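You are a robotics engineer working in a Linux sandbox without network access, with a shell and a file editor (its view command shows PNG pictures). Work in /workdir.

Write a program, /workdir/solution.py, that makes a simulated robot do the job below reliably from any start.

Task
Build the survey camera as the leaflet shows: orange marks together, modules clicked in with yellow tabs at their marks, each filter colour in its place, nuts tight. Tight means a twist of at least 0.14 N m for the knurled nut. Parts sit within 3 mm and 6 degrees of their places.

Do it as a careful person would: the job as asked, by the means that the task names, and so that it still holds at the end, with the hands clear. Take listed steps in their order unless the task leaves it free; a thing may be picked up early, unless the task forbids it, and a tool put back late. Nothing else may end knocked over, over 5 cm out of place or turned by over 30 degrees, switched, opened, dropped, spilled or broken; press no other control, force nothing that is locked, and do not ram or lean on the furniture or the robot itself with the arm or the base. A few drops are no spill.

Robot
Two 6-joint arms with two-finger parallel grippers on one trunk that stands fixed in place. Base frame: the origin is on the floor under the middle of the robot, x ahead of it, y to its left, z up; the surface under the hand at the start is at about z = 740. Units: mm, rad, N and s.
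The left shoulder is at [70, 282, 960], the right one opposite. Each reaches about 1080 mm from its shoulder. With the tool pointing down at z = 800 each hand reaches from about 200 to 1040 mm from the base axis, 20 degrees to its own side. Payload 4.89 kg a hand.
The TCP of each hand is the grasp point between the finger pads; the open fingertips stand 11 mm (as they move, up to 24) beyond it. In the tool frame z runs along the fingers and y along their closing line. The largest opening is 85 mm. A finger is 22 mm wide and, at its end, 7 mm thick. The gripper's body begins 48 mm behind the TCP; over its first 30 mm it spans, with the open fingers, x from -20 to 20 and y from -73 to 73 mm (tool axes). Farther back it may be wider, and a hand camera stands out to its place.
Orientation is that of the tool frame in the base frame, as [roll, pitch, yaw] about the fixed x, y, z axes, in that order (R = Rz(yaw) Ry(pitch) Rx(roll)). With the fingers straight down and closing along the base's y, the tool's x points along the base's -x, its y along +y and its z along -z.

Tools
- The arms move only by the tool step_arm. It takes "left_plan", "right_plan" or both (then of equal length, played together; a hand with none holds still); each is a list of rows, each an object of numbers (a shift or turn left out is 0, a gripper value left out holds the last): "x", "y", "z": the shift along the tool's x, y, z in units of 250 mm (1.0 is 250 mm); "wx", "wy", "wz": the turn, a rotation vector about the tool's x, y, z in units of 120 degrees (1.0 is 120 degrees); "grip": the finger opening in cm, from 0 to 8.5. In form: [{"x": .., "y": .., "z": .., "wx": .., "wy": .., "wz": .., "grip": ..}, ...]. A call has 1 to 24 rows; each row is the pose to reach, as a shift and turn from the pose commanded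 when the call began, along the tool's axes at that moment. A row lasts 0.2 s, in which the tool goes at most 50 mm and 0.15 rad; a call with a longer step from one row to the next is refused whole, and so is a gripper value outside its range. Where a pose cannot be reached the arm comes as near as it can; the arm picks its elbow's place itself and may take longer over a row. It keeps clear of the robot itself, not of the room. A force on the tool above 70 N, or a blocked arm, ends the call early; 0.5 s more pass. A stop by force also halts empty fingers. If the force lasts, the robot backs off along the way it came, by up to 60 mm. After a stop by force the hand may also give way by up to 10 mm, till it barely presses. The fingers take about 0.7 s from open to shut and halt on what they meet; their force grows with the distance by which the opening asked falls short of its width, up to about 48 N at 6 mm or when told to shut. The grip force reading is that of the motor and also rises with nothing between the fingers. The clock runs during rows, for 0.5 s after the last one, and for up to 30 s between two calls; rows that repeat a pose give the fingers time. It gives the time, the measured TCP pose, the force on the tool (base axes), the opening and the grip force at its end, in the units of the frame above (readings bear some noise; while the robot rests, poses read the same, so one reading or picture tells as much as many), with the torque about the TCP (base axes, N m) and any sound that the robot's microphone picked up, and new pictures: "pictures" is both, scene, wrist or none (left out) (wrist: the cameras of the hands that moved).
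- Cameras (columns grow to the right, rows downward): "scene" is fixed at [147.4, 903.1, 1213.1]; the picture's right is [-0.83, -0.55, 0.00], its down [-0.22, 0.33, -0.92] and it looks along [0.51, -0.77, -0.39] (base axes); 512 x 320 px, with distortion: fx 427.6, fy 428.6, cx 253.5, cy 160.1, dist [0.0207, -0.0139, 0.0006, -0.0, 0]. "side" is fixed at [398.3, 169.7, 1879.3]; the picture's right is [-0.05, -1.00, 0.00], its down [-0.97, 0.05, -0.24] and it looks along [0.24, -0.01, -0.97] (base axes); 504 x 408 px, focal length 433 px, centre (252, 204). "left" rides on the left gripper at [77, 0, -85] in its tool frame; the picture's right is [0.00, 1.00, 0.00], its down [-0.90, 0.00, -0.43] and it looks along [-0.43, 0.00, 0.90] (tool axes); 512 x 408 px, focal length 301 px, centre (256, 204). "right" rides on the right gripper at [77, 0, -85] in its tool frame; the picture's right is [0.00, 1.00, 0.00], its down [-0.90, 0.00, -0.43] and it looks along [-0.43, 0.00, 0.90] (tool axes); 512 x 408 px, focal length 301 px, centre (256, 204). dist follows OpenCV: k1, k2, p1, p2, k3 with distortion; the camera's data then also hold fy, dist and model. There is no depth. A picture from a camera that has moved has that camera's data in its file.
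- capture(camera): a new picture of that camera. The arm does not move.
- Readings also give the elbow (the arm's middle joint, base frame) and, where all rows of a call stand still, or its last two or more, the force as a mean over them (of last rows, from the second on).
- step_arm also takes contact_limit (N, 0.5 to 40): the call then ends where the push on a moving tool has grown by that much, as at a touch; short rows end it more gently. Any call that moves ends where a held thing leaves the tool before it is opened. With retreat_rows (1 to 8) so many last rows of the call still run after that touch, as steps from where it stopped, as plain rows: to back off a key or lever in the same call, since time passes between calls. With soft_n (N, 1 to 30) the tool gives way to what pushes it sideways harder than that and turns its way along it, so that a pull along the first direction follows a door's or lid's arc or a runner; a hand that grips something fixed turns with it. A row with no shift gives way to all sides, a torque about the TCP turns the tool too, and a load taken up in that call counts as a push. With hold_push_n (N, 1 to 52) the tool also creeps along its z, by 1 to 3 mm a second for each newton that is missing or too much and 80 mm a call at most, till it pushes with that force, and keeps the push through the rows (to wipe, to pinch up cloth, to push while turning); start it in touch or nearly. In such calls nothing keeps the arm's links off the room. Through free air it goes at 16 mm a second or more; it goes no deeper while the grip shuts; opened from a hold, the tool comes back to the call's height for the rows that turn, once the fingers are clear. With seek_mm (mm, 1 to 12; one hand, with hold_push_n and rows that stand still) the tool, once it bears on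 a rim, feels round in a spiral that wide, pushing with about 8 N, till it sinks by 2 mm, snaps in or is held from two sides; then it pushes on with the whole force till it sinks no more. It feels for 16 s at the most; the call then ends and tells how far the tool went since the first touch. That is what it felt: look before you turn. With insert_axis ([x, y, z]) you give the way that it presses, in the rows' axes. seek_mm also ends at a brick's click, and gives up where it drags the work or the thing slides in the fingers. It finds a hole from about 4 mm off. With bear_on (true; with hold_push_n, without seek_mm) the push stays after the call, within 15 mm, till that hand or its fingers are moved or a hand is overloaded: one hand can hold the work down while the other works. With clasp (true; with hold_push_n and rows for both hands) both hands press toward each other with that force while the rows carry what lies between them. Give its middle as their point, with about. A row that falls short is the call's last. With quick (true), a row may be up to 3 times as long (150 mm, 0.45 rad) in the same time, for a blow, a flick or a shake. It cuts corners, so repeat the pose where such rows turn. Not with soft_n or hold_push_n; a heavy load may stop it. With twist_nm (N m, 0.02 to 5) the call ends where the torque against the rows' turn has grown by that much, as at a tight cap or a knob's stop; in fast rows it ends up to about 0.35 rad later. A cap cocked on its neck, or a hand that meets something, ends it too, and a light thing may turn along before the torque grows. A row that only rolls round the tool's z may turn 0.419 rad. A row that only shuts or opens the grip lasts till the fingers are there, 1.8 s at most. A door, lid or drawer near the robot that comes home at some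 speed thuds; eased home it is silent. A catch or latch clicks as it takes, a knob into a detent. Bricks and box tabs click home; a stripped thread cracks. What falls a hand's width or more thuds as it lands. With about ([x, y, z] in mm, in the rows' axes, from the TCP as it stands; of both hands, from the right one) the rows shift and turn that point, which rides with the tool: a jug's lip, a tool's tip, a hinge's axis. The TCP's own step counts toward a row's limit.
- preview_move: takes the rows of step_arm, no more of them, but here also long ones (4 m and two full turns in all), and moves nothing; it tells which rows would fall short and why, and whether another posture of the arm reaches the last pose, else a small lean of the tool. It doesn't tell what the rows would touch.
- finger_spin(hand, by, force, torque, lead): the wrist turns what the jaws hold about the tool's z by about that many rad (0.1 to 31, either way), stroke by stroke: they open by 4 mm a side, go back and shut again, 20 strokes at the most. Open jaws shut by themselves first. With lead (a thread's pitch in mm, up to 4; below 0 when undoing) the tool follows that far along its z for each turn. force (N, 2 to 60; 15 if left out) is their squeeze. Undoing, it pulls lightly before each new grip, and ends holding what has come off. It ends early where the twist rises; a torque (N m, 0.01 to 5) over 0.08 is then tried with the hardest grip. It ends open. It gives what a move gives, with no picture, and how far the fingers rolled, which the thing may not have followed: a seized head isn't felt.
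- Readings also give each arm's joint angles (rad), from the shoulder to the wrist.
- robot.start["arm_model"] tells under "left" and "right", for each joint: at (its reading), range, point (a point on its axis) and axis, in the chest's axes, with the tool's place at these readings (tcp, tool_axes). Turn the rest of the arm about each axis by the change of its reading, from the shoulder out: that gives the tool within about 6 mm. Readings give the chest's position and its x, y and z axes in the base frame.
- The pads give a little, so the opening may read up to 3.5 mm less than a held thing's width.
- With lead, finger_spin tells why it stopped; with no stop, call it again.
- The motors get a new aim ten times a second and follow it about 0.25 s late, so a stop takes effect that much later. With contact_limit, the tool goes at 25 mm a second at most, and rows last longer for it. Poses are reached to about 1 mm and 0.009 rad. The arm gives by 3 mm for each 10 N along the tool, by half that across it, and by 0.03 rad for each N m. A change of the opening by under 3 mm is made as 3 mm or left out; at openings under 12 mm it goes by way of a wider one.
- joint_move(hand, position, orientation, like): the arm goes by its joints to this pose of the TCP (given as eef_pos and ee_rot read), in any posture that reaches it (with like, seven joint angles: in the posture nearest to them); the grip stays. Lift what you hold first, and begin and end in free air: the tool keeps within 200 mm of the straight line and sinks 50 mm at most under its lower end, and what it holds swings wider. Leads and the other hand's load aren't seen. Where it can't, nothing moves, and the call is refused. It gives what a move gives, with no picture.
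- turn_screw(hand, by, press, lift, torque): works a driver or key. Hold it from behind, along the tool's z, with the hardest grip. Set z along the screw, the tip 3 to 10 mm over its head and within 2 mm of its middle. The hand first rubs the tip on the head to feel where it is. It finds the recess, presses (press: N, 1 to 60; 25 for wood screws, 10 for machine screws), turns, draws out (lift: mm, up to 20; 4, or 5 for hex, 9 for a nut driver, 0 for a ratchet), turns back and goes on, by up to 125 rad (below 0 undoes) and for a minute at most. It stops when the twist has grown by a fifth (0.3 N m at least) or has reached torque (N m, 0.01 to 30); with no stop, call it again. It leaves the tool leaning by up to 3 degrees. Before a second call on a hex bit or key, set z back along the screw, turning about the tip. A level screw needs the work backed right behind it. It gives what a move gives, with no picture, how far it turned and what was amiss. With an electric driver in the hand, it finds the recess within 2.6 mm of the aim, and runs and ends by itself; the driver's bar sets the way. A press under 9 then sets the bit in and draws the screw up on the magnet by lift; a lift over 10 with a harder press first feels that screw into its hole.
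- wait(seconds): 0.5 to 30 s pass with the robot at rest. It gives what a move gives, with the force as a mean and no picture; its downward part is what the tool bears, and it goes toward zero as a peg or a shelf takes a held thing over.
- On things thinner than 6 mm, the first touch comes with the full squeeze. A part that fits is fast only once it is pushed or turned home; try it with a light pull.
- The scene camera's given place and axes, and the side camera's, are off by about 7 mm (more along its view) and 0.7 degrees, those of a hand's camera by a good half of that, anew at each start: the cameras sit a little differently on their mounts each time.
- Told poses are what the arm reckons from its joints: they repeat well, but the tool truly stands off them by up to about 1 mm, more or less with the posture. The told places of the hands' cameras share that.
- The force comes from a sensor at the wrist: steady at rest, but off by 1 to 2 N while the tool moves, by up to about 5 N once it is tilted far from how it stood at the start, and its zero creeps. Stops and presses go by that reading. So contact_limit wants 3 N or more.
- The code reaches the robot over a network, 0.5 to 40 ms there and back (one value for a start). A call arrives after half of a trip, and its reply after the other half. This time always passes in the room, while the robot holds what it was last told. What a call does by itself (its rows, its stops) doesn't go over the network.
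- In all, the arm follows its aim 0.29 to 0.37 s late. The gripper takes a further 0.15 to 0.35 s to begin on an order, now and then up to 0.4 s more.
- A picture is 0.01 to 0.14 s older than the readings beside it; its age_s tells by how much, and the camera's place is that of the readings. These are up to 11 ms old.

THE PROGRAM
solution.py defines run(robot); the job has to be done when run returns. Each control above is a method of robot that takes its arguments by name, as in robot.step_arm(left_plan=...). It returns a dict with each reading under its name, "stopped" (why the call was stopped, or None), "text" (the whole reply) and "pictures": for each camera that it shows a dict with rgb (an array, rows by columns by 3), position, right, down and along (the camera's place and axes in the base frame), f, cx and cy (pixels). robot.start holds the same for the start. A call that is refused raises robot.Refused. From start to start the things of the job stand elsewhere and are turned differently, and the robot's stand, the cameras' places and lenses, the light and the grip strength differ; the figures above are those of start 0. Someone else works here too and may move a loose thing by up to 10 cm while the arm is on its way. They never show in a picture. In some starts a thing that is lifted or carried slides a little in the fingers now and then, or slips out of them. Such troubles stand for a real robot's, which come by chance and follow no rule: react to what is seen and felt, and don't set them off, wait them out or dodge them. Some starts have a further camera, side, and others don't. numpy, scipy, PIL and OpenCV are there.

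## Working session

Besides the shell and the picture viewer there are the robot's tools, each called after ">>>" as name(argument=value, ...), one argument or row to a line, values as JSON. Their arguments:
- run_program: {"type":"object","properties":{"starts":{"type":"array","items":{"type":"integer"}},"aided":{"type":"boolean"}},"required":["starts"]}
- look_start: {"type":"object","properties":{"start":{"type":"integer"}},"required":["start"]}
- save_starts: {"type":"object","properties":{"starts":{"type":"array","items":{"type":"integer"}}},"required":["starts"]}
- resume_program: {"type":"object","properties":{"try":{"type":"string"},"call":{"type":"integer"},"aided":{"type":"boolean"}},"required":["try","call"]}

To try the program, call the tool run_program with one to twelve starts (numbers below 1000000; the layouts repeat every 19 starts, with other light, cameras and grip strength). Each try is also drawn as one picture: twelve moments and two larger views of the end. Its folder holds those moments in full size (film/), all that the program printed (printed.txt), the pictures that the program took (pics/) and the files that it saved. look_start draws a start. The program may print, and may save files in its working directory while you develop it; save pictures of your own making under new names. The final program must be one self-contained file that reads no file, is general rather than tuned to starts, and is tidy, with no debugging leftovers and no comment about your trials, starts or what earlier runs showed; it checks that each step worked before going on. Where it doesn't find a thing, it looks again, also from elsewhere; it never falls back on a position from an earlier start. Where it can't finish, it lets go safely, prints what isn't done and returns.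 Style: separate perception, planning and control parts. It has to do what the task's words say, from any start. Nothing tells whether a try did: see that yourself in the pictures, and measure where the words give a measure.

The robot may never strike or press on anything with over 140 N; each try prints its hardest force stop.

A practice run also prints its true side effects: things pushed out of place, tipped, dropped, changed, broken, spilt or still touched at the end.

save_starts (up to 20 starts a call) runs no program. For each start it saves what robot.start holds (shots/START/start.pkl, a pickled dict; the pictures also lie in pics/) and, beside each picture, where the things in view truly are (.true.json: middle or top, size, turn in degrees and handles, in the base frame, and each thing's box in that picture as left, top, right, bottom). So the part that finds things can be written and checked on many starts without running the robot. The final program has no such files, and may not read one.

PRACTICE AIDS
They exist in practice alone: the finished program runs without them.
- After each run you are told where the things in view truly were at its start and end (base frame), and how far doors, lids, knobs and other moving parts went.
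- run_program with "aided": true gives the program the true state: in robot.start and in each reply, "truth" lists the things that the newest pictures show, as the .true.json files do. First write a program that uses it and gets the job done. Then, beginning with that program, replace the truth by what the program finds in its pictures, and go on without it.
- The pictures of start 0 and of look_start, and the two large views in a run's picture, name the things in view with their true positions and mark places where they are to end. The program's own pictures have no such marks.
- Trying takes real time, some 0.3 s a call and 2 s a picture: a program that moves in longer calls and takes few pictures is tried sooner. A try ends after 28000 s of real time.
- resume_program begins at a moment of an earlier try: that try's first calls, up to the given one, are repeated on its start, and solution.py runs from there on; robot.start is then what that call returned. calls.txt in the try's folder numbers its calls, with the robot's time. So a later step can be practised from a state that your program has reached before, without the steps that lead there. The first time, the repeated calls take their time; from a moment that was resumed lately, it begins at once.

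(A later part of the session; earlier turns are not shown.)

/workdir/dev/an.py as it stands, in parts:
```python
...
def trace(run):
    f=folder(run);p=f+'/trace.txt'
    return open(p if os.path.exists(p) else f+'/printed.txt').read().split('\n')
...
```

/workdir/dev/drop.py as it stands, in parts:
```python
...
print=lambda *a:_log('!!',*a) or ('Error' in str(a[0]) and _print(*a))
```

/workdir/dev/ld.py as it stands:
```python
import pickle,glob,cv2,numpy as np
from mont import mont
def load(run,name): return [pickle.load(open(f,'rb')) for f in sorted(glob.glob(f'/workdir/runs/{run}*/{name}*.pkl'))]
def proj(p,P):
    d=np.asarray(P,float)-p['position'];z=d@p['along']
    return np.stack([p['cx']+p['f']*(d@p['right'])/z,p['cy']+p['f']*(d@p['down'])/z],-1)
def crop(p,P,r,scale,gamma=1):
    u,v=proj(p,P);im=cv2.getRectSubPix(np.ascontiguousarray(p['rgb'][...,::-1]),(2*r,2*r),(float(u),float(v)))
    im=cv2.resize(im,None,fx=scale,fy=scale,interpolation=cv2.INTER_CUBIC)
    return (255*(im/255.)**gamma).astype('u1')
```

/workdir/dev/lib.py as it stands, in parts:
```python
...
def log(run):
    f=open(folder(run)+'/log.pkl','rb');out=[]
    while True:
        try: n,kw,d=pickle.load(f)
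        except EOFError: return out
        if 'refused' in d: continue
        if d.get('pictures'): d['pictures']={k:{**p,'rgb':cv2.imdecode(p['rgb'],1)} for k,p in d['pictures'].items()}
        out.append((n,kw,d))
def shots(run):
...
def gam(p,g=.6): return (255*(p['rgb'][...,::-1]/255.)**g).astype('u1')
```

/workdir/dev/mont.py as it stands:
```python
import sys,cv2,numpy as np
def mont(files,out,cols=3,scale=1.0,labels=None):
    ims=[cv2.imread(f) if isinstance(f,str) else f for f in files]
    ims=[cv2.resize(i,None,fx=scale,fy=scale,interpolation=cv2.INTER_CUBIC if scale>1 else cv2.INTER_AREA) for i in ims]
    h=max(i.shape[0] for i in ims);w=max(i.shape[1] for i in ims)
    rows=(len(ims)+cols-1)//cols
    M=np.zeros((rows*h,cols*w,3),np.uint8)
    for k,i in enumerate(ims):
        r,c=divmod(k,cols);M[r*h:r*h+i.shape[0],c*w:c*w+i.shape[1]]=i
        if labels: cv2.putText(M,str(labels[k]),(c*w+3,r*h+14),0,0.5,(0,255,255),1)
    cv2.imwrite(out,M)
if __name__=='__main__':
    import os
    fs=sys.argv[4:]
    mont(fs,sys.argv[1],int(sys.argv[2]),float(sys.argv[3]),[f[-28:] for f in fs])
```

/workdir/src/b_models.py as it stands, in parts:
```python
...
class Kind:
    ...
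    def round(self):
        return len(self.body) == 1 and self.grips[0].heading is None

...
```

```bash
cd /workdir/dev; cat hs.py lib.py drop.py dbg.py rec.py r1.py calls.py tr.sh tru.py mk.sh ed.py; ls /workdir; ls /tmp/cases*
```

```text
from lib import *
KINDS={k.name:k for k in(CHASSIS,BOARD,COVER,MODULE,CUP,NUT)}
_L={}
def getlog(run):
    if run not in _L: _L.clear();_L[run]=shots(run)
    return _L[run]
def hunts(run): return sorted(int(os.path.basename(f)[4:-4]) for f in glob.glob(folder(run)+'/hunt*.pkl'))
def state(run,n): return pickle.load(open(folder(run)+f'/hunt{n}.pkl','rb'))
def restore(run,n):
    st=state(run,n);S=getlog(run);mk=lambda k:View(S[k][1],S[k][2],st['mounts'][S[k][0]])
    sc=Scene();sc.bench_z=st['bench_z'];sc.done=[LEAFLET[i] for i in st['done']];sc.assembly=Part(assembly_kind(sc.done),st['A'])
    sc.loose=[Part(KINDS[a],b,colour=c,stray=d) for a,b,c,d in st['loose']];sc.misses=st['misses'];sc.lost_at=st['lost_at']
    un=lambda b:np.unpackbits(b)[:np.prod(sc.grid.shape)].reshape(sc.grid.shape)>0
    sc.bench,sc.tray=un(st['bench']),un(st['tray'])
    ks=[max(k for k in S if k<=n and np.allclose(S[k][1]['position'],t[:3,3],atol=.01)) for t in st['told']]
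    views=[mk(k) for k in ks];sc._map_ground(views,sc.loose)
    near=[k for k in S if n<k<=st['end']];m=st.get('per',4)
    groups=[near[i:i+m] for i in range(0,len(near),m)]
    sought=Part(KINDS[st['sought'][0]],np.eye(4),mark=0.,colour=st['sought'][1],stray=True)
    return sc,views,sought,groups,mk
def aim_of(vs):
    A=sum(np.eye(3)-np.outer(v.pose[:3,2],v.pose[:3,2]) for v in vs);b=sum((np.eye(3)-np.outer(v.pose[:3,2],v.pose[:3,2]))@v.eye for v in vs)
    return np.linalg.solve(A,b)
def cut(im,u,h): 
    u=np.round(u).astype(int).clip(0,(511,407));return cv2.copyMakeBorder(im,h,h,h,h,cv2.BORDER_CONSTANT)[u[1]:u[1]+2*h,u[0]:u[0]+2*h]
import glob,pickle,sys,os
for _f in sorted(glob.glob('/workdir/src/[a-y]_*.py')): exec(compile(open(_f).read(),_f,'exec'))
from mont import mont
from ld import load
def overlay(view,items,scale=3,hidden=None,crop=True,gamma=.7,pad=10):
    im=cv2.resize((255*(view.rgb[...,::-1]/255.)**gamma).astype('u1'),None,fx=scale,fy=scale,interpolation=cv2.INTER_CUBIC);A=[]
    h=view.hidden if hidden is None else hidden
    cs,_=cv2.findContours(cv2.resize(h,None,fx=scale,fy=scale,interpolation=cv2.INTER_NEAREST),cv2.RETR_LIST,cv2.CHAIN_APPROX_SIMPLE);cv2.drawContours(im,cs,-1,(255,128,0),1)
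    for edges,pose in items:
        m=match_edges(view,edges,pose,2,hidden);ok=m.found&(abs(m.misfit(pose))<.8)
        for u,o in zip(view.project(apply(pose,m.points)),ok):
            cv2.circle(im,tuple(((u+.5)*scale).astype(int).tolist()),1,(0,255,0) if o else (0,0,255),-1);A.append(u)
    if crop and A:
        lo=np.maximum((np.min(A,0)-pad)*scale,0).astype(int);hi=((np.max(A,0)+pad)*scale).astype(int);im=im[lo[1]:hi[1],lo[0]:hi[0]]
    return im
def show(m): return np.r_[m[:3,3],Rotation.from_matrix(m[:3,:3]).as_rotvec()*1000].round(2)
def sp(m): return np.r_[m[:3,3],np.degrees(yaw_of(m)),np.degrees(lean_of(m))].round(2)
np.set_printoptions(suppress=True,linewidth=200)
def folder(run):
    a,_,b=str(run).partition('_');return glob.glob(f'/workdir/runs/{int(a):03d}_start{b or "*"}')[0]
def log(run):
    f=open(folder(run)+'/log.pkl','rb');out=[]
    while True:
        try: n,kw,d=pickle.load(f)
        except EOFError: return out
        if 'refused' in d: continue
        if d.get('pictures'): d['pictures']={k:{**p,'rgb':cv2.imdecode(p['rgb'],1)} for k,p in d['pictures'].items()}
        out.append((n,kw,d))
def shots(run):
    "call number -> (hand, picture, gap)"
    out={};gap={}
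    for i,(n,kw,d) in enumerate(log(run)):
        for h in('left','right'):
            if h+'_finger_gap' in d: gap[h]=d[h+'_finger_gap']
        if n!='start':
            for k,p in (d.get('pictures') or {}).items(): out[i]=(k,p,gap.get(k))
    return out
def gam(p,g=.6): return (255*(p['rgb'][...,::-1]/255.)**g).astype('u1')

# ---- development: deliberate drops ----
PLANS=[([1,2,3,4,5,6],7),([7,8,9,11,12],13),([13,14,15,16,17],18)]
class Dropper(Builder):
    def __init__(s,robot):
        super().__init__(robot);s.rng=np.random.default_rng(int(abs(robot.start['left_eef_pos'][0]*robot.start['right_eef_pos'][1])*7)+int(robot.start['pictures']['left']['rgb'].sum())%1000)
        todo,s.last=PLANS[s.rng.integers(len(PLANS))];s.todo=list(todo)
    def take(s,move):
        move=super().take(move);k=len(s.scene.done);sc=s.scene;h=s.hand;R=s.rng
        if not move.step or k not in s.todo: return move
        s.todo.remove(k);small=not move.part.kind.mark
        for _ in range(200):
            u=R.random();a,b=move.pick.pose[:2,3],move.place.pose[:2,3]
            if u<.3: what='seat';xy=b+R.normal(0,8,2)
            elif u<.6: what='assembly';xy=apply(sc.assembly.pose,(R.uniform(-90,90),R.uniform(-60,60),0))[:2]
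            elif u<.8: what='way';xy=a+R.random()*(b-a)
            else:
                what='rim';rims=sc.fixtures[sc.fixtures[:,2]==4.3];xy=rims[R.integers(len(rims)),:2]+R.normal(0,5,2)
            tilt=R.choice([0,0,-.7]) if small and what in('way','rim') else 0
            tool=(move.pick if what!='seat' else move.place).pose@move.hold
            tool=make_pose((*xy,sc.bench_z+HOVER+(tool[2,3]-move.pick.pose[2,3] if what!='seat' else tool[2,3]-sc.bench_z-R.uniform(0,25))),tool[:3,:3]@turn((0,tilt,0)))
            G=ndimage.distance_transform_edt(sc.ground)[sc.grid.cell(xy)]*2
            if G>55 and stretch(h.side,tool)<795 and abs(wrist_turn(h.side,tool))<2.7 and np.linalg.norm(xy-b)<330: break
        s.travel(tool);_log(f'#{h.robot.n} DROP {move.part.name} {what} {xy.round()} tilt {tilt}')
        h.set_gap(h.gap+14);h.rise(25);h.set_gap(0);s.check_load()
    def advance(s):
        if len(s.scene.done)>=s.last: raise KeyError('enough')
        super().advance()
def run(robot):
    b=Dropper(_Rec(robot))
    try: b.build()
    except KeyError: pass
    except Exception: print(_tb.format_exc()[-700:])
    b.withdraw();_print('DONE',len(b.scene.done),'of',b.last,b.faults,b.hand.reply['clock'])
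print=lambda *a:_log('!!',*a) or ('Error' in str(a[0]) and _print(*a))

# ---- development tracing ----
_tf=open('trace.txt','w');_print=print
def _log(*a,**k): _print(*a,file=_tf,flush=True)
def print(*a): _log('!!',*a);_print(*a)
def _trace(cls,name,before=None,after=None):
    f=getattr(cls,name)
    def g(self,*a,**k):
        h=getattr(self,'hand',self)
        if before: _log(f'#{h.robot.n} t{h.reply["clock"]:.0f}',name,before(self,*a,**k),flush=True)
        r=f(self,*a,**k);h=getattr(self,'hand',self)
        if after: _log(f'#{h.robot.n}  ',name,'->',after(self,r,*a,**k),flush=True)
        return r
    setattr(cls,name,g)
def _mv(s,m): return f"{'L' if m.side>0 else 'R'} {m.part.name} {sp(m.pick.pose)[:4]} -> {m.step.name if m.step else sp(m.place.pose)[:4]} cost {m.cost:.0f} tilt {np.degrees(np.arccos(-m.hold[2,2])):.0f} w{m.grip.width} slants {np.degrees(slant_of(m.pick.pose@m.hold)):.0f} {np.degrees(slant_of(m.place.pose@m.hold)):.0f} gaps {m.pick.gap} {m.place.gap}"
for _n in ('fit','drag','relocate'): _trace(Builder,_n,_mv)
_trace(Builder,'sight',None,lambda s,r,p,**k:f'{r.name} {sp(r.pose)[:4]} d{apart(r.pose,p.pose):.1f} s{r.score:.2f} m{r.mark:.2f}')
_trace(Builder,'calibrate',None,lambda s,r,side:f'{show(s.hand.mount)} z {r:.2f}')
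_trace(Builder,'take_stock',lambda s,*a:a,lambda s,r,*a:[(p.name[:3]+'*'*p.stray,*p.place.round().astype(int).tolist()) for p in s.scene.loose])
_hunt=Builder.hunt
def _hunt2(s,sought,views):
    sc=s.scene;n=s.hand.robot.n;k=len(sc.loose)
    st=dict(bench_z=sc.bench_z,done=[LEAFLET.index(x) for x in sc.done],A=sc.assembly.pose,loose=[(p.kind.name,p.pose,p.colour,p.stray) for p in sc.loose],misses=list(sc.misses),lost_at=sc.lost_at,bench=np.packbits(sc.bench),tray=np.packbits(sc.tray),sought=(sought.kind.name,sought.colour),mounts={h.name:h.mount for h in s.hands.values()},told=[v.told for v in views])
    try: _hunt(s,sought,views)
    finally:
        st['end']=s.hand.robot.n;_pickle.dump(st,open(f'hunt{n}.pkl','wb'))
    f=sc.loose[-1] if len(sc.loose)>k else None
    _log(f'#{n}-{s.hand.robot.n} hunt {sought.name} ->',f and f'{sp(f.pose)} s{f.score:.2f} stray {f.stray}')
Builder.hunt=_hunt2
_trace(Builder,'grip',None,lambda s,r,m:f'gap {s.hand.gap}')
def _st(s,r,*a,**k): return f"{a} {k} z {s.load_z if s.load else 0:.1f} F {s.reading('force')} M {s.reading('moment')} gap {s.gap} {s.reply.get('heard','')} {r}"
for _n in ('press','spin'): _trace(Hand,_n,None,_st)
_trace(Builder,'insert',lambda s,st,seat:f'seat z {seat[2,3]:.1f}')
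_trace(Builder,'confirm',lambda s,st:'',lambda s,r,st:f'{sp(s.scene.assembly.pose)} s{s.scene.assembly.score:.2f}')
_trace(Hand,'wrench',None,_st)

# ---- development recorder (never part of the final file) ----
import pickle as _pickle, traceback as _tb
class _Rec:
    def __init__(s,robot):
        s._r=robot;s.start=robot.start;s.Refused=robot.Refused;s.n=0
        s._f=open('log.pkl','wb');s._save('start',{},robot.start)
    def _save(s,name,kw,d):
        e=dict(d)
        if e.get('pictures'): e['pictures']={k:{**p,'rgb':cv2.imencode('.png',np.ascontiguousarray(p['rgb']))[1]} for k,p in e['pictures'].items()}
        _pickle.dump((name,kw,e),s._f);s._f.flush()
    def __getattr__(s,name):
        f=getattr(s._r,name)
        def call(**kw):
            try: d=f(**kw)
            except s.Refused as x:
                s._save(name,kw,{'refused':str(x)});raise
            s.n+=1;s._save(name,kw,d);return d
        return call
def sp(m): return np.r_[m[:3,3],np.degrees(yaw_of(m)),np.degrees(lean_of(m))].round(2)
def show(m): return np.r_[m[:3,3],Rotation.from_matrix(m[:3,:3]).as_rotvec()*1000].round(2)
np.set_printoptions(suppress=True,linewidth=200)
def run(robot):
    b=Builder(_Rec(robot))
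    try: b.build()
    except Exception: print(_tb.format_exc()[-700:])
    b.withdraw();_print('DONE',len(b.scene.done),b.faults,b.hand.reply['clock'])
from lib import *
L=log(sys.argv[1])
for i in range(int(sys.argv[2]),int(sys.argv[3])+1):
    n,kw,d=L[i]
    h='left' if 'left_plan' in kw or kw.get('hand')=='left' or kw.get('camera')=='left' else 'right'
    rows=kw.get(h+'_plan')
    if n=='capture': print(i,'capture');continue
    print(i,h[0],n if n!='step_arm' else len(rows),{k:v for k,v in kw.items() if 'plan' not in k and k!='hand'} or '',d.get(h+'_eef_pos'),d.get(h+'_force'),d.get(h+'_finger_gap'),d.get('heard') or '',(d.get('stopped') or d.get('refused') or '')[18:75], rows and {k:round(v*(250 if k in 'xyz' else 120 if k[0]=='w' else 10),1) for k,v in rows[-1].items() if abs(v)>.003 or k=='grip'})
#!/bin/bash
# tr.sh run_start [from-line-pattern-count] : compact trace
grep -E "DROP|!!|hunt|relocate|drag| fit " /workdir/runs/$1/trace.txt | sed -e 's/Trying again: //; s/filter cup/cup/g; s/  */ /g; s/\.[0-9]*\([] ]\)/\1/g; s/the left arm stopped on its way: stopped in row/L row/; s/the right arm stopped on its way: stopped in row/R row/; s/; the commanded pose is now the measured one//' | cut -c1-170
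from lib import *
# tru.py run name lo hi : changes of the truth
run,nm,lo,hi=sys.argv[1],sys.argv[2],int(sys.argv[3]),int(sys.argv[4])
f=open(folder(run)+'/log.pkl','rb');n=-1;seen=[]
while True:
    try: name,kw,d=pickle.load(f)
    except EOFError: break
    if 'refused' in d: continue
    n+=1
    for t in d.get('truth') or []:
        if nm in t['name'] and abs(t['centre'][1])<600 and n<=hi:
            k=np.r_[t['centre'],t['tilt']/3]
            if not any(np.linalg.norm(k-s)<2.5 for s in seen) and k[2]<805:
                seen.append(k)
                if n>=lo: print(n,[int(x) for x in t['centre']],t['tilt'],int(t['yaw']),end='; ')
print()
#!/bin/bash
# usage: mk.sh extra-files...
cd /workdir; cat src/[a-y]_*.py dev/rec.py "$@" > solution.py; python3 -m py_compile solution.py
def sub(s,a,b,n=1):
    assert s.count(a)>=1,a
    return s.replace(a,b) if n==0 else s.replace(a,b,n)
def between(s,a,b,new):
    i=s.index(a);j=s.index(b,i) if b else len(s);return s[:i]+new+s[j:]
class F:
    def __init__(s,p): s.p='/workdir/src/'+p+'.py';s.s=open(s.p).read()
    def sub(s,a,b,n=1): s.s=sub(s.s,a,b,n);return s
    def between(s,a,b,new): s.s=between(s.s,a,b,new);return s
    def save(s): open(s.p,'w').write(s.s)
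__pycache__
dev
pics
runs
shots
solution.py
src
start0
v
/tmp/casesA.pkl
/tmp/casesB.pkl
```

```bash
cd /workdir/dev; python calls.py 17_53 466 480; python tru.py 17_53 cup 460 480 | tail -20
```

```text
466 l 2  [748.7, -79.9, 849.7] [0.0, -0.1, 0.0] 31.2   {}
467 l 2  [748.6, -79.0, 849.8] [0.3, 0.1, -0.3] 31.2   {'y': 0.9}
468 l 2  [749.5, -78.4, 849.7] [0.6, 0.3, 0.5] 31.2   {}
469 l 12 {'contact_limit': 6.0} [749.3, -78.4, 795.6] [-0.1, 0.0, 0.6] 31.2   {'z': 53.9}
470 l 2  [748.8, -79.4, 795.7] [0.4, 0.3, 0.2] 31.2   {}
471 l 2  [749.0, -79.3, 795.6] [0.2, 0.0, 0.3] 31.2   {}
472 l 2  [748.9, -78.0, 795.6] [0.4, 0.4, -0.1] 31.2   {}
473 l 2  [749.3, -79.2, 796.7] [0.6, 0.7, -0.3] 31.2   {}
474 l 9 {'contact_limit': 4.0} [749.7, -78.9, 787.9] [0.6, 0.6, 2.0] 31.2  left hand): the force on the tool changed by as much as w {'z': 14.4}
475 l 3 {'hold_push_n': 10.0} [749.8, -78.9, 787.9] [-1.0, 2.2, 10.6] 31.2   {}
476 l 1  [749.8, -78.9, 787.9] [0.6, 0.8, 1.0] 44.7   {'grip': 44.5}
477 l 6  [749.2, -78.6, 844.9] [0.2, 0.0, -0.2] 44.7   {'z': -62.0}
478 capture
479 l 8  [696.8, -33.6, 883.7] [0.2, -0.5, 0.0] 84.8   {'x': 69.1, 'y': -3.6, 'z': -38.7, 'wz': -44.0, 'grip': 85.0}
480 capture
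469 [749, -78, 774] 0 97; 474 [750, -79, 766] 0 96; 476 [751, -82, 769] 14 64; 
```

```bash
cd /workdir/dev; cat sh.py; ./tr.sh 017_start53 | tail -22; python - <<'E'
from lib import *
L=log('17_53')
for i in (469,474,475,476,477,478):
    print(i,[(t['name'],np.round(t['centre'],1).tolist(),t['tilt'],int(t['yaw'])) for t in L[i][2].get('truth') or [] if np.hypot(t['centre'][0]-750,t['centre'][1]+79)<60])
S=shots('17_53')
mont([gam(S[k][1]) for k in (478,480)],'../v/a.png',2,1.5)
E
```

```text
from lib import *
# sh.py run cols scale [calls...]  (env CROP=l,t,r,b)
S=shots(sys.argv[1]);ks=[int(k) for k in sys.argv[4:]] or list(S)
c=[int(x) for x in os.environ.get('CROP','0,0,512,408').split(',')]
mont([gam(S[k][1],float(os.environ.get('G',.7)))[c[1]:c[3],c[0]:c[2]] for k in ks],'/workdir/v/a.png',int(sys.argv[2]),float(sys.argv[3]),ks);print(list(S))
#1288-1288 hunt green cup -> None
#1288-1297 hunt white cup -> [1059 64 756 98 78] s0 stray True
#1297-1307 hunt yellow cup -> [804 1 756 98 93] s0 stray True
#1309 t3233 relocate L yellow cup [804 1 756 65] -> [826 24 749 60 ] cost 316 tilt 80 w31 slants 15 45 gaps 44 44.5
#1339-1339 hunt green cup -> None
!! step_arm was refused: row 1 steps farther than a row can; nothing moved.
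#1364-1364 hunt green cup -> None
!! step_arm was refused: row 1 steps farther than a row can; nothing moved.
#1389-1389 hunt green cup -> None
#1389-1398 hunt white cup -> [1055 67 755 108 76] s0 stray True
#1398-1407 hunt yellow cup -> [824 8 758 -58 100] s0 stray True
#1409 t3498 relocate R yellow cup [ 824 8 758 -106 ] -> [826 -32 747 -60 ] cost 312 tilt 70 w31 slants 33 45 gaps 44 44.5
#1441-1441 hunt green cup -> None
!! step_arm was refused: row 1 steps farther than a row can; nothing moved.
#1467-1467 hunt green cup -> None
!! step_arm was refused: row 1 steps farther than a row can; nothing moved.
#1492-1492 hunt green cup -> None
#1492-1502 hunt white cup -> [1077 -317 754 125 77] s0 stray True
#1502-1511 hunt yellow cup -> [803 -10 755 96 91] s0 stray True
#1513 t3766 relocate L yellow cup [803 -10 755 81] -> [826 10 749 75 ] cost 307 tilt 80 w31 slants 13 45 gaps 44 44.5
#1544-1544 hunt green cup -> None
!! step_arm was refused: row 1 steps farther than a row can; nothing moved.
469 [('camera chassis', [722.0, -33.0, 763.0], 0, -89), ('sensor board', [723.0, -34.0, 755.0], 0, -89), ('filter cup', [698.0, -79.0, 766.0], 0, 155), ('filter cup', [749.0, -78.0, 774.0], 0, 97), ('sensor module', [748.0, -33.0, 760.0], 0, -89), ('sensor module', [699.0, -80.0, 760.0], 0, -89), ('sensor module', [749.0, -79.0, 760.0], 0, -89)]
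474 [('camera chassis', [722.0, -33.0, 763.0], 0, -89), ('sensor board', [723.0, -34.0, 755.0], 0, -89), ('filter cup', [698.0, -80.0, 766.0], 0, 155), ('filter cup', [750.0, -79.0, 766.0], 0, 96), ('sensor module', [748.0, -33.0, 760.0], 0, -89), ('sensor module', [699.0, -80.0, 760.0], 0, -89), ('sensor module', [749.0, -79.0, 760.0], 0, -89)]
475 [('camera chassis', [722.0, -33.0, 763.0], 0, -89), ('sensor board', [723.0, -34.0, 755.0], 0, -89), ('filter cup', [698.0, -80.0, 766.0], 0, 155), ('filter cup', [750.0, -79.0, 766.0], 0, 96), ('sensor module', [748.0, -33.0, 760.0], 0, -89), ('sensor module', [699.0, -80.0, 760.0], 0, -89), ('sensor module', [749.0, -79.0, 760.0], 0, -89)]
476 [('camera chassis', [722.0, -33.0, 763.0], 0, -89), ('sensor board', [723.0, -33.0, 755.0], 0, -89), ('filter cup', [699.0, -80.0, 766.0], 0, 157), ('filter cup', [751.0, -82.0, 769.0], 14, 64), ('sensor module', [748.0, -33.0, 760.0], 0, -89), ('sensor module', [699.0, -80.0, 760.0], 0, -89), ('sensor module', [749.0, -79.0, 760.0], 0, -89)]
477 [('camera chassis', [722.0, -33.0, 763.0], 0, -89), ('sensor board', [723.0, -33.0, 755.0], 0, -89), ('filter cup', [699.0, -80.0, 766.0], 0, 157), ('filter cup', [751.0, -82.0, 769.0], 14, 64), ('sensor module', [748.0, -33.0, 760.0], 0, -89), ('sensor module', [699.0, -80.0, 760.0], 0, -89), ('sensor module', [749.0, -79.0, 760.0], 0, -89)]
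478 [('camera chassis', [722.0, -33.0, 763.0], 0, -89), ('sensor board', [723.0, -33.0, 755.0], 0, -89), ('filter cup', [699.0, -80.0, 766.0], 0, 157), ('filter cup', [751.0, -82.0, 769.0], 14, 64), ('sensor module', [748.0, -33.0, 760.0], 0, -89), ('sensor module', [699.0, -80.0, 760.0], 0, -89), ('sensor module', [749.0, -79.0, 760.0], 0, -89)]
```

View /workdir/v/a.png

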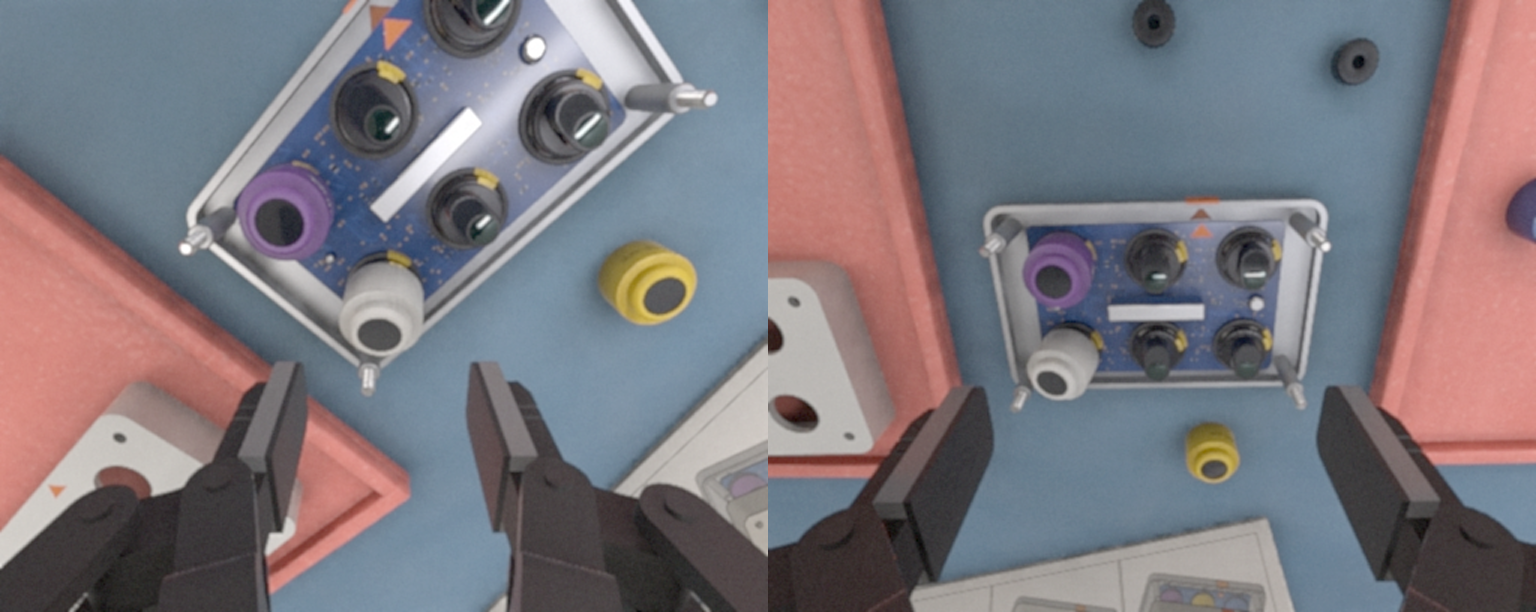

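```bash
cd /workdir/dev; grep -n -B12 -A6 "white filter cup at (46, 25) does not show" ../runs/017_start53/trace.txt | head -60 | cut -c1-230
```

```text
110-#415 t858 take_stock ()
111-#433-442 hunt green filter cup -> None
112-#442-452 hunt blue filter cup -> [672.22 150.5  748.3    0.     0.  ] s0.87 stray False
113-#454   sight -> chassis [723.52 -33.12 740.3  -88.56] d1.3 s0.87 m0.42
114-#454   take_stock -> [('cov', 756, -276), ('nut', 542, -107), ('nut', 598, -35), ('nut', 612, 51), ('nut', 561, 35), ('whi', 641, -206), ('red', 612, -467), ('yel', 827, 1), ('blu', 672, 151)]
115-#454 t964 fit L white filter cup [ 640.53 -206.33  748.3   -45.  ] -> white filter cup at (46, 25) cost 2 tilt 0 w31.5 slants 0 0 gaps 44.5 44.5
116-#456   sight -> white filter cup [ 641.36 -205.93  748.3     0.  ] d0.9 s0.97 m1.00
117-#462   grip -> gap 31.2
118-#465   sight -> chassis [723.13 -33.39 740.3  -88.68] d0.5 s0.79 m0.63
119-#465 t980 insert seat z 754.3
120-#475   press -> (10.0,) {} z 754.4 F [-1.0, 2.2, 10.6] M [-0.11, 0.29, 0.0] gap 31.2  None
121-#477 t998 confirm 
122:!! Trying again: the white filter cup at (46, 25) does not show in its place.
123-#486 t1010 take_stock (3,)
124-#504-533 hunt green filter cup -> None
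125-#533-543 hunt white filter cup -> [1083.05 -331.1   769.25  -77.4   151.19] s0.00 stray True
126-#545   sight -> chassis [722.18 -33.48 740.3  -88.71] d0.3 s0.91 m0.66
127-#545   take_stock -> [('cov', 755, -275), ('nut', 598, -35), ('nut', 612, 50), ('nut', 561, 34), ('red', 612, -466), ('nut', 540, -107), ('yel', 826, 1), ('blu', 673, 150), ('whi*', 1083, -331)]
128-#545 t1178 fit L blue filter cup [672.79 150.12 748.3  -15.  ] -> blue filter cup at (-46, -25) cost 2 tilt 0 w31.5 slants 0 0 gaps 44.5 44.5
```

```bash
cd /workdir/dev; cat nat.py; for r in ../runs/01[4-7]_*; do python3 - "$r" <<'E'
import sys,re
r=sys.argv[1]
try: L=open(r+'/trace.txt').read().split('\n')
except Exception: sys.exit()
out=[];k=0;drop=False
for l in L:
    if 'grip -> gap' in l: k+=1;drop=False
    if 'DROP' in l: drop=True
    if l.startswith('!!') and not drop and ('slipped' in l or 'leaves' in l or 'left the' in l): out.append((k,l[17:50]))
print(r[8:],k,out)
E
done
```

```text
from lib import *
for f in sorted(glob.glob('/workdir/runs/0*/log.pkl')):
    if f<'/workdir/runs/008': continue
    fh=open(f,'rb');n=0;L=[]
    while True:
        try: name,kw,d=pickle.load(fh)
        except EOFError: break
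        if 'refused' in d: continue
        d.pop('pictures',None);L.append((name,kw,d))
    for n,(name,kw,d) in enumerate(L):
        s=d.get('stopped') or ''
        if 'left the tool' in s:
            h='left' if 'left_plan' in kw or kw.get('hand')=='left' else 'right'
            g=max(k for k in range(n+1) if (L[k][1].get(h+'_plan') or [{}])[-1].get('grip')==0)
            print(f[14:25],n,'calls since grip',n-g,'t',round(d['clock']-L[g][2]['clock'],1),'gap',L[g][2][h+'_finger_gap'],'from',np.round(L[g][2][h+'_eef_pos']),'at',np.round(d[h+'_eef_pos']),s[8:18],len(kw.get(h+'_plan',[])))
014_start28 20 []
014_start29 20 []
014_start30 18 []
014_start31 18 []
014_start32 23 []
014_start33 25 [(12, 'pped from the fingers')]
014_start34 18 []
014_start35 21 []
014_start36 2 [(2, 'ped from the fingers')]
014_start37 21 [(19, 'd from the fingers')]
016_start26 10 []
016_start33 21 [(8, 'topped on its way: stopped in row'), (8, 'ped from the fingers')]
016_start36 24 [(4, 'stopped on its way: stopped in ro'), (4, 'ped from the fingers'), (19, 'pped from the fingers'), (20, 'pped from the fingers')]
016_start38 17 [(3, 'ped from the fingers'), (12, 'pped from the fingers'), (14, 'pped from the fingers')]
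016_start39 13 []
016_start40 17 []
016_start41 10 []
016_start42 19 []
017_start43 31 []
017_start44 27 []
017_start45 39 [(3, 'the left arm stopped on its way: '), (3, 'the board slipped from the finger'), (32, 'the nut slipped from the fingers.'), (33, 'the nut slipped from the fingers.'), (35, 'the nut slipped from the fingers.')]
017_start46 34 [(10, 'the module slipped from the finge')]
017_start47 18 [(14, 'the module slipped from the finge')]
017_start48 30 []
017_start49 21 [(6, 'the module slipped from the finge')]
017_start50 49 []
017_start51 13 [(13, 'the module slipped from the finge')]
017_start52 20 [(6, 'the left arm stopped on its way: '), (6, 'the board slipped from the finger')]
017_start53 23 []
017_start54 45 [(10, 'the module slipped from the finge'), (32, 'the purple filter cup slipped fro')]
```

```bash
cd /workdir/dev; timeout 550 python nat.py
```

```text
013_start23 160 calls since grip 3 t 7.0 gap 14.0 from [848. 331. 783.] at [759. 105. 846.] in row 24  24
013_start27 116 calls since grip 3 t 6.3 gap 8.0 from [914. 185. 779.] at [821.   4. 841.] in row 20  24
014_start33 263 calls since grip 3 t 6.0 gap 13.9 from [789. 452. 776.] at [787.  50. 845.] in row 17  19
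014_start36 64 calls since grip 4 t 7.1 gap 48.0 from [911. 141. 777.] at [783. -28. 810.] in row 6 ( 11
014_start37 492 calls since grip 3 t 3.3 gap 16.9 from [626.  17. 767.] at [673.   9. 839.] in row 4 ( 12
016_start33 200 calls since grip 2 t 5.1 gap 47.9 from [921.  66. 769.] at [791.   2. 838.] in row 14  14
016_start36 216 calls since grip 2 t 4.4 gap 48.0 from [ 728. -241.  777.] at [ 749. -167.  838.] in row 11  24
016_start36 1239 calls since grip 2 t 3.5 gap 14.1 from [744. 259. 784.] at [764. 194. 844.] in row 6 ( 24
016_start36 1322 calls since grip 7 t 13.4 gap 14.1 from [745. 121. 784.] at [744. 122. 844.] in row 12  12
016_start38 98 calls since grip 1 t 1.4 gap 7.9 from [724.  39. 786.] at [724.  39. 848.] in row 6 ( 6
016_start38 454 calls since grip 9 t 17.9 gap 14.0 from [694. 569. 776.] at [697. 497. 842.] in row 19  22
016_start38 556 calls since grip 3 t 4.5 gap 15.5 from [610. 323. 785.] at [631. 262. 833.] in row 3 ( 13
017_start45 86 calls since grip 2 t 3.7 gap 48.1 from [883. 272. 777.] at [832. 129. 838.] in row 7 ( 14
017_start45 1024 calls since grip 12 t 83.0 gap 16.4 from [770. -90. 768.] at [857. -39. 838.] in row 3 ( 6
017_start45 1059 calls since grip 1 t 1.0 gap 12.0 from [854. -32. 811.] at [855. -32. 837.] in row 3 ( 6
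017_start45 1136 calls since grip 1 t 1.4 gap 17.6 from [791. -88. 771.] at [790. -88. 832.] in row 6 ( 6
017_start46 206 calls since grip 2 t 3.4 gap 14.0 from [746. 282. 783.] at [770. 174. 844.] in row 6 ( 18
017_start47 563 calls since grip 2 t 3.6 gap 13.9 from [743. 122. 784.] at [743.  71. 845.] in row 7 ( 24
017_start49 231 calls since grip 1 t 0.9 gap 22.0 from [804. 128. 778.] at [804. 129. 803.] in row 3 ( 6
017_start49 301 calls since grip 0 t 0.0 gap 0.0 from [806. 132. 787.] at [806. 132. 787.] in row 1 ( 1
017_start49 1010 calls since grip 0 t 0.0 gap 0.0 from [698.  68. 789.] at [698.  68. 789.] in row 1 ( 1
017_start51 375 calls since grip 1 t 1.4 gap 24.8 from [694.   2. 788.] at [695.  -0. 846.] in row 6 ( 6
017_start52 122 calls since grip 2 t 5.7 gap 48.0 from [965. 250. 778.] at [787.  24. 840.] in row 17  18
017_start54 221 calls since grip 1 t 1.7 gap 14.0 from [688. 192. 784.] at [688. 192. 845.] in row 6 ( 6
017_start54 1017 calls since grip 2 t 4.0 gap 31.2 from [693.  95. 782.] at [719. 114. 843.] in row 9 ( 14
```

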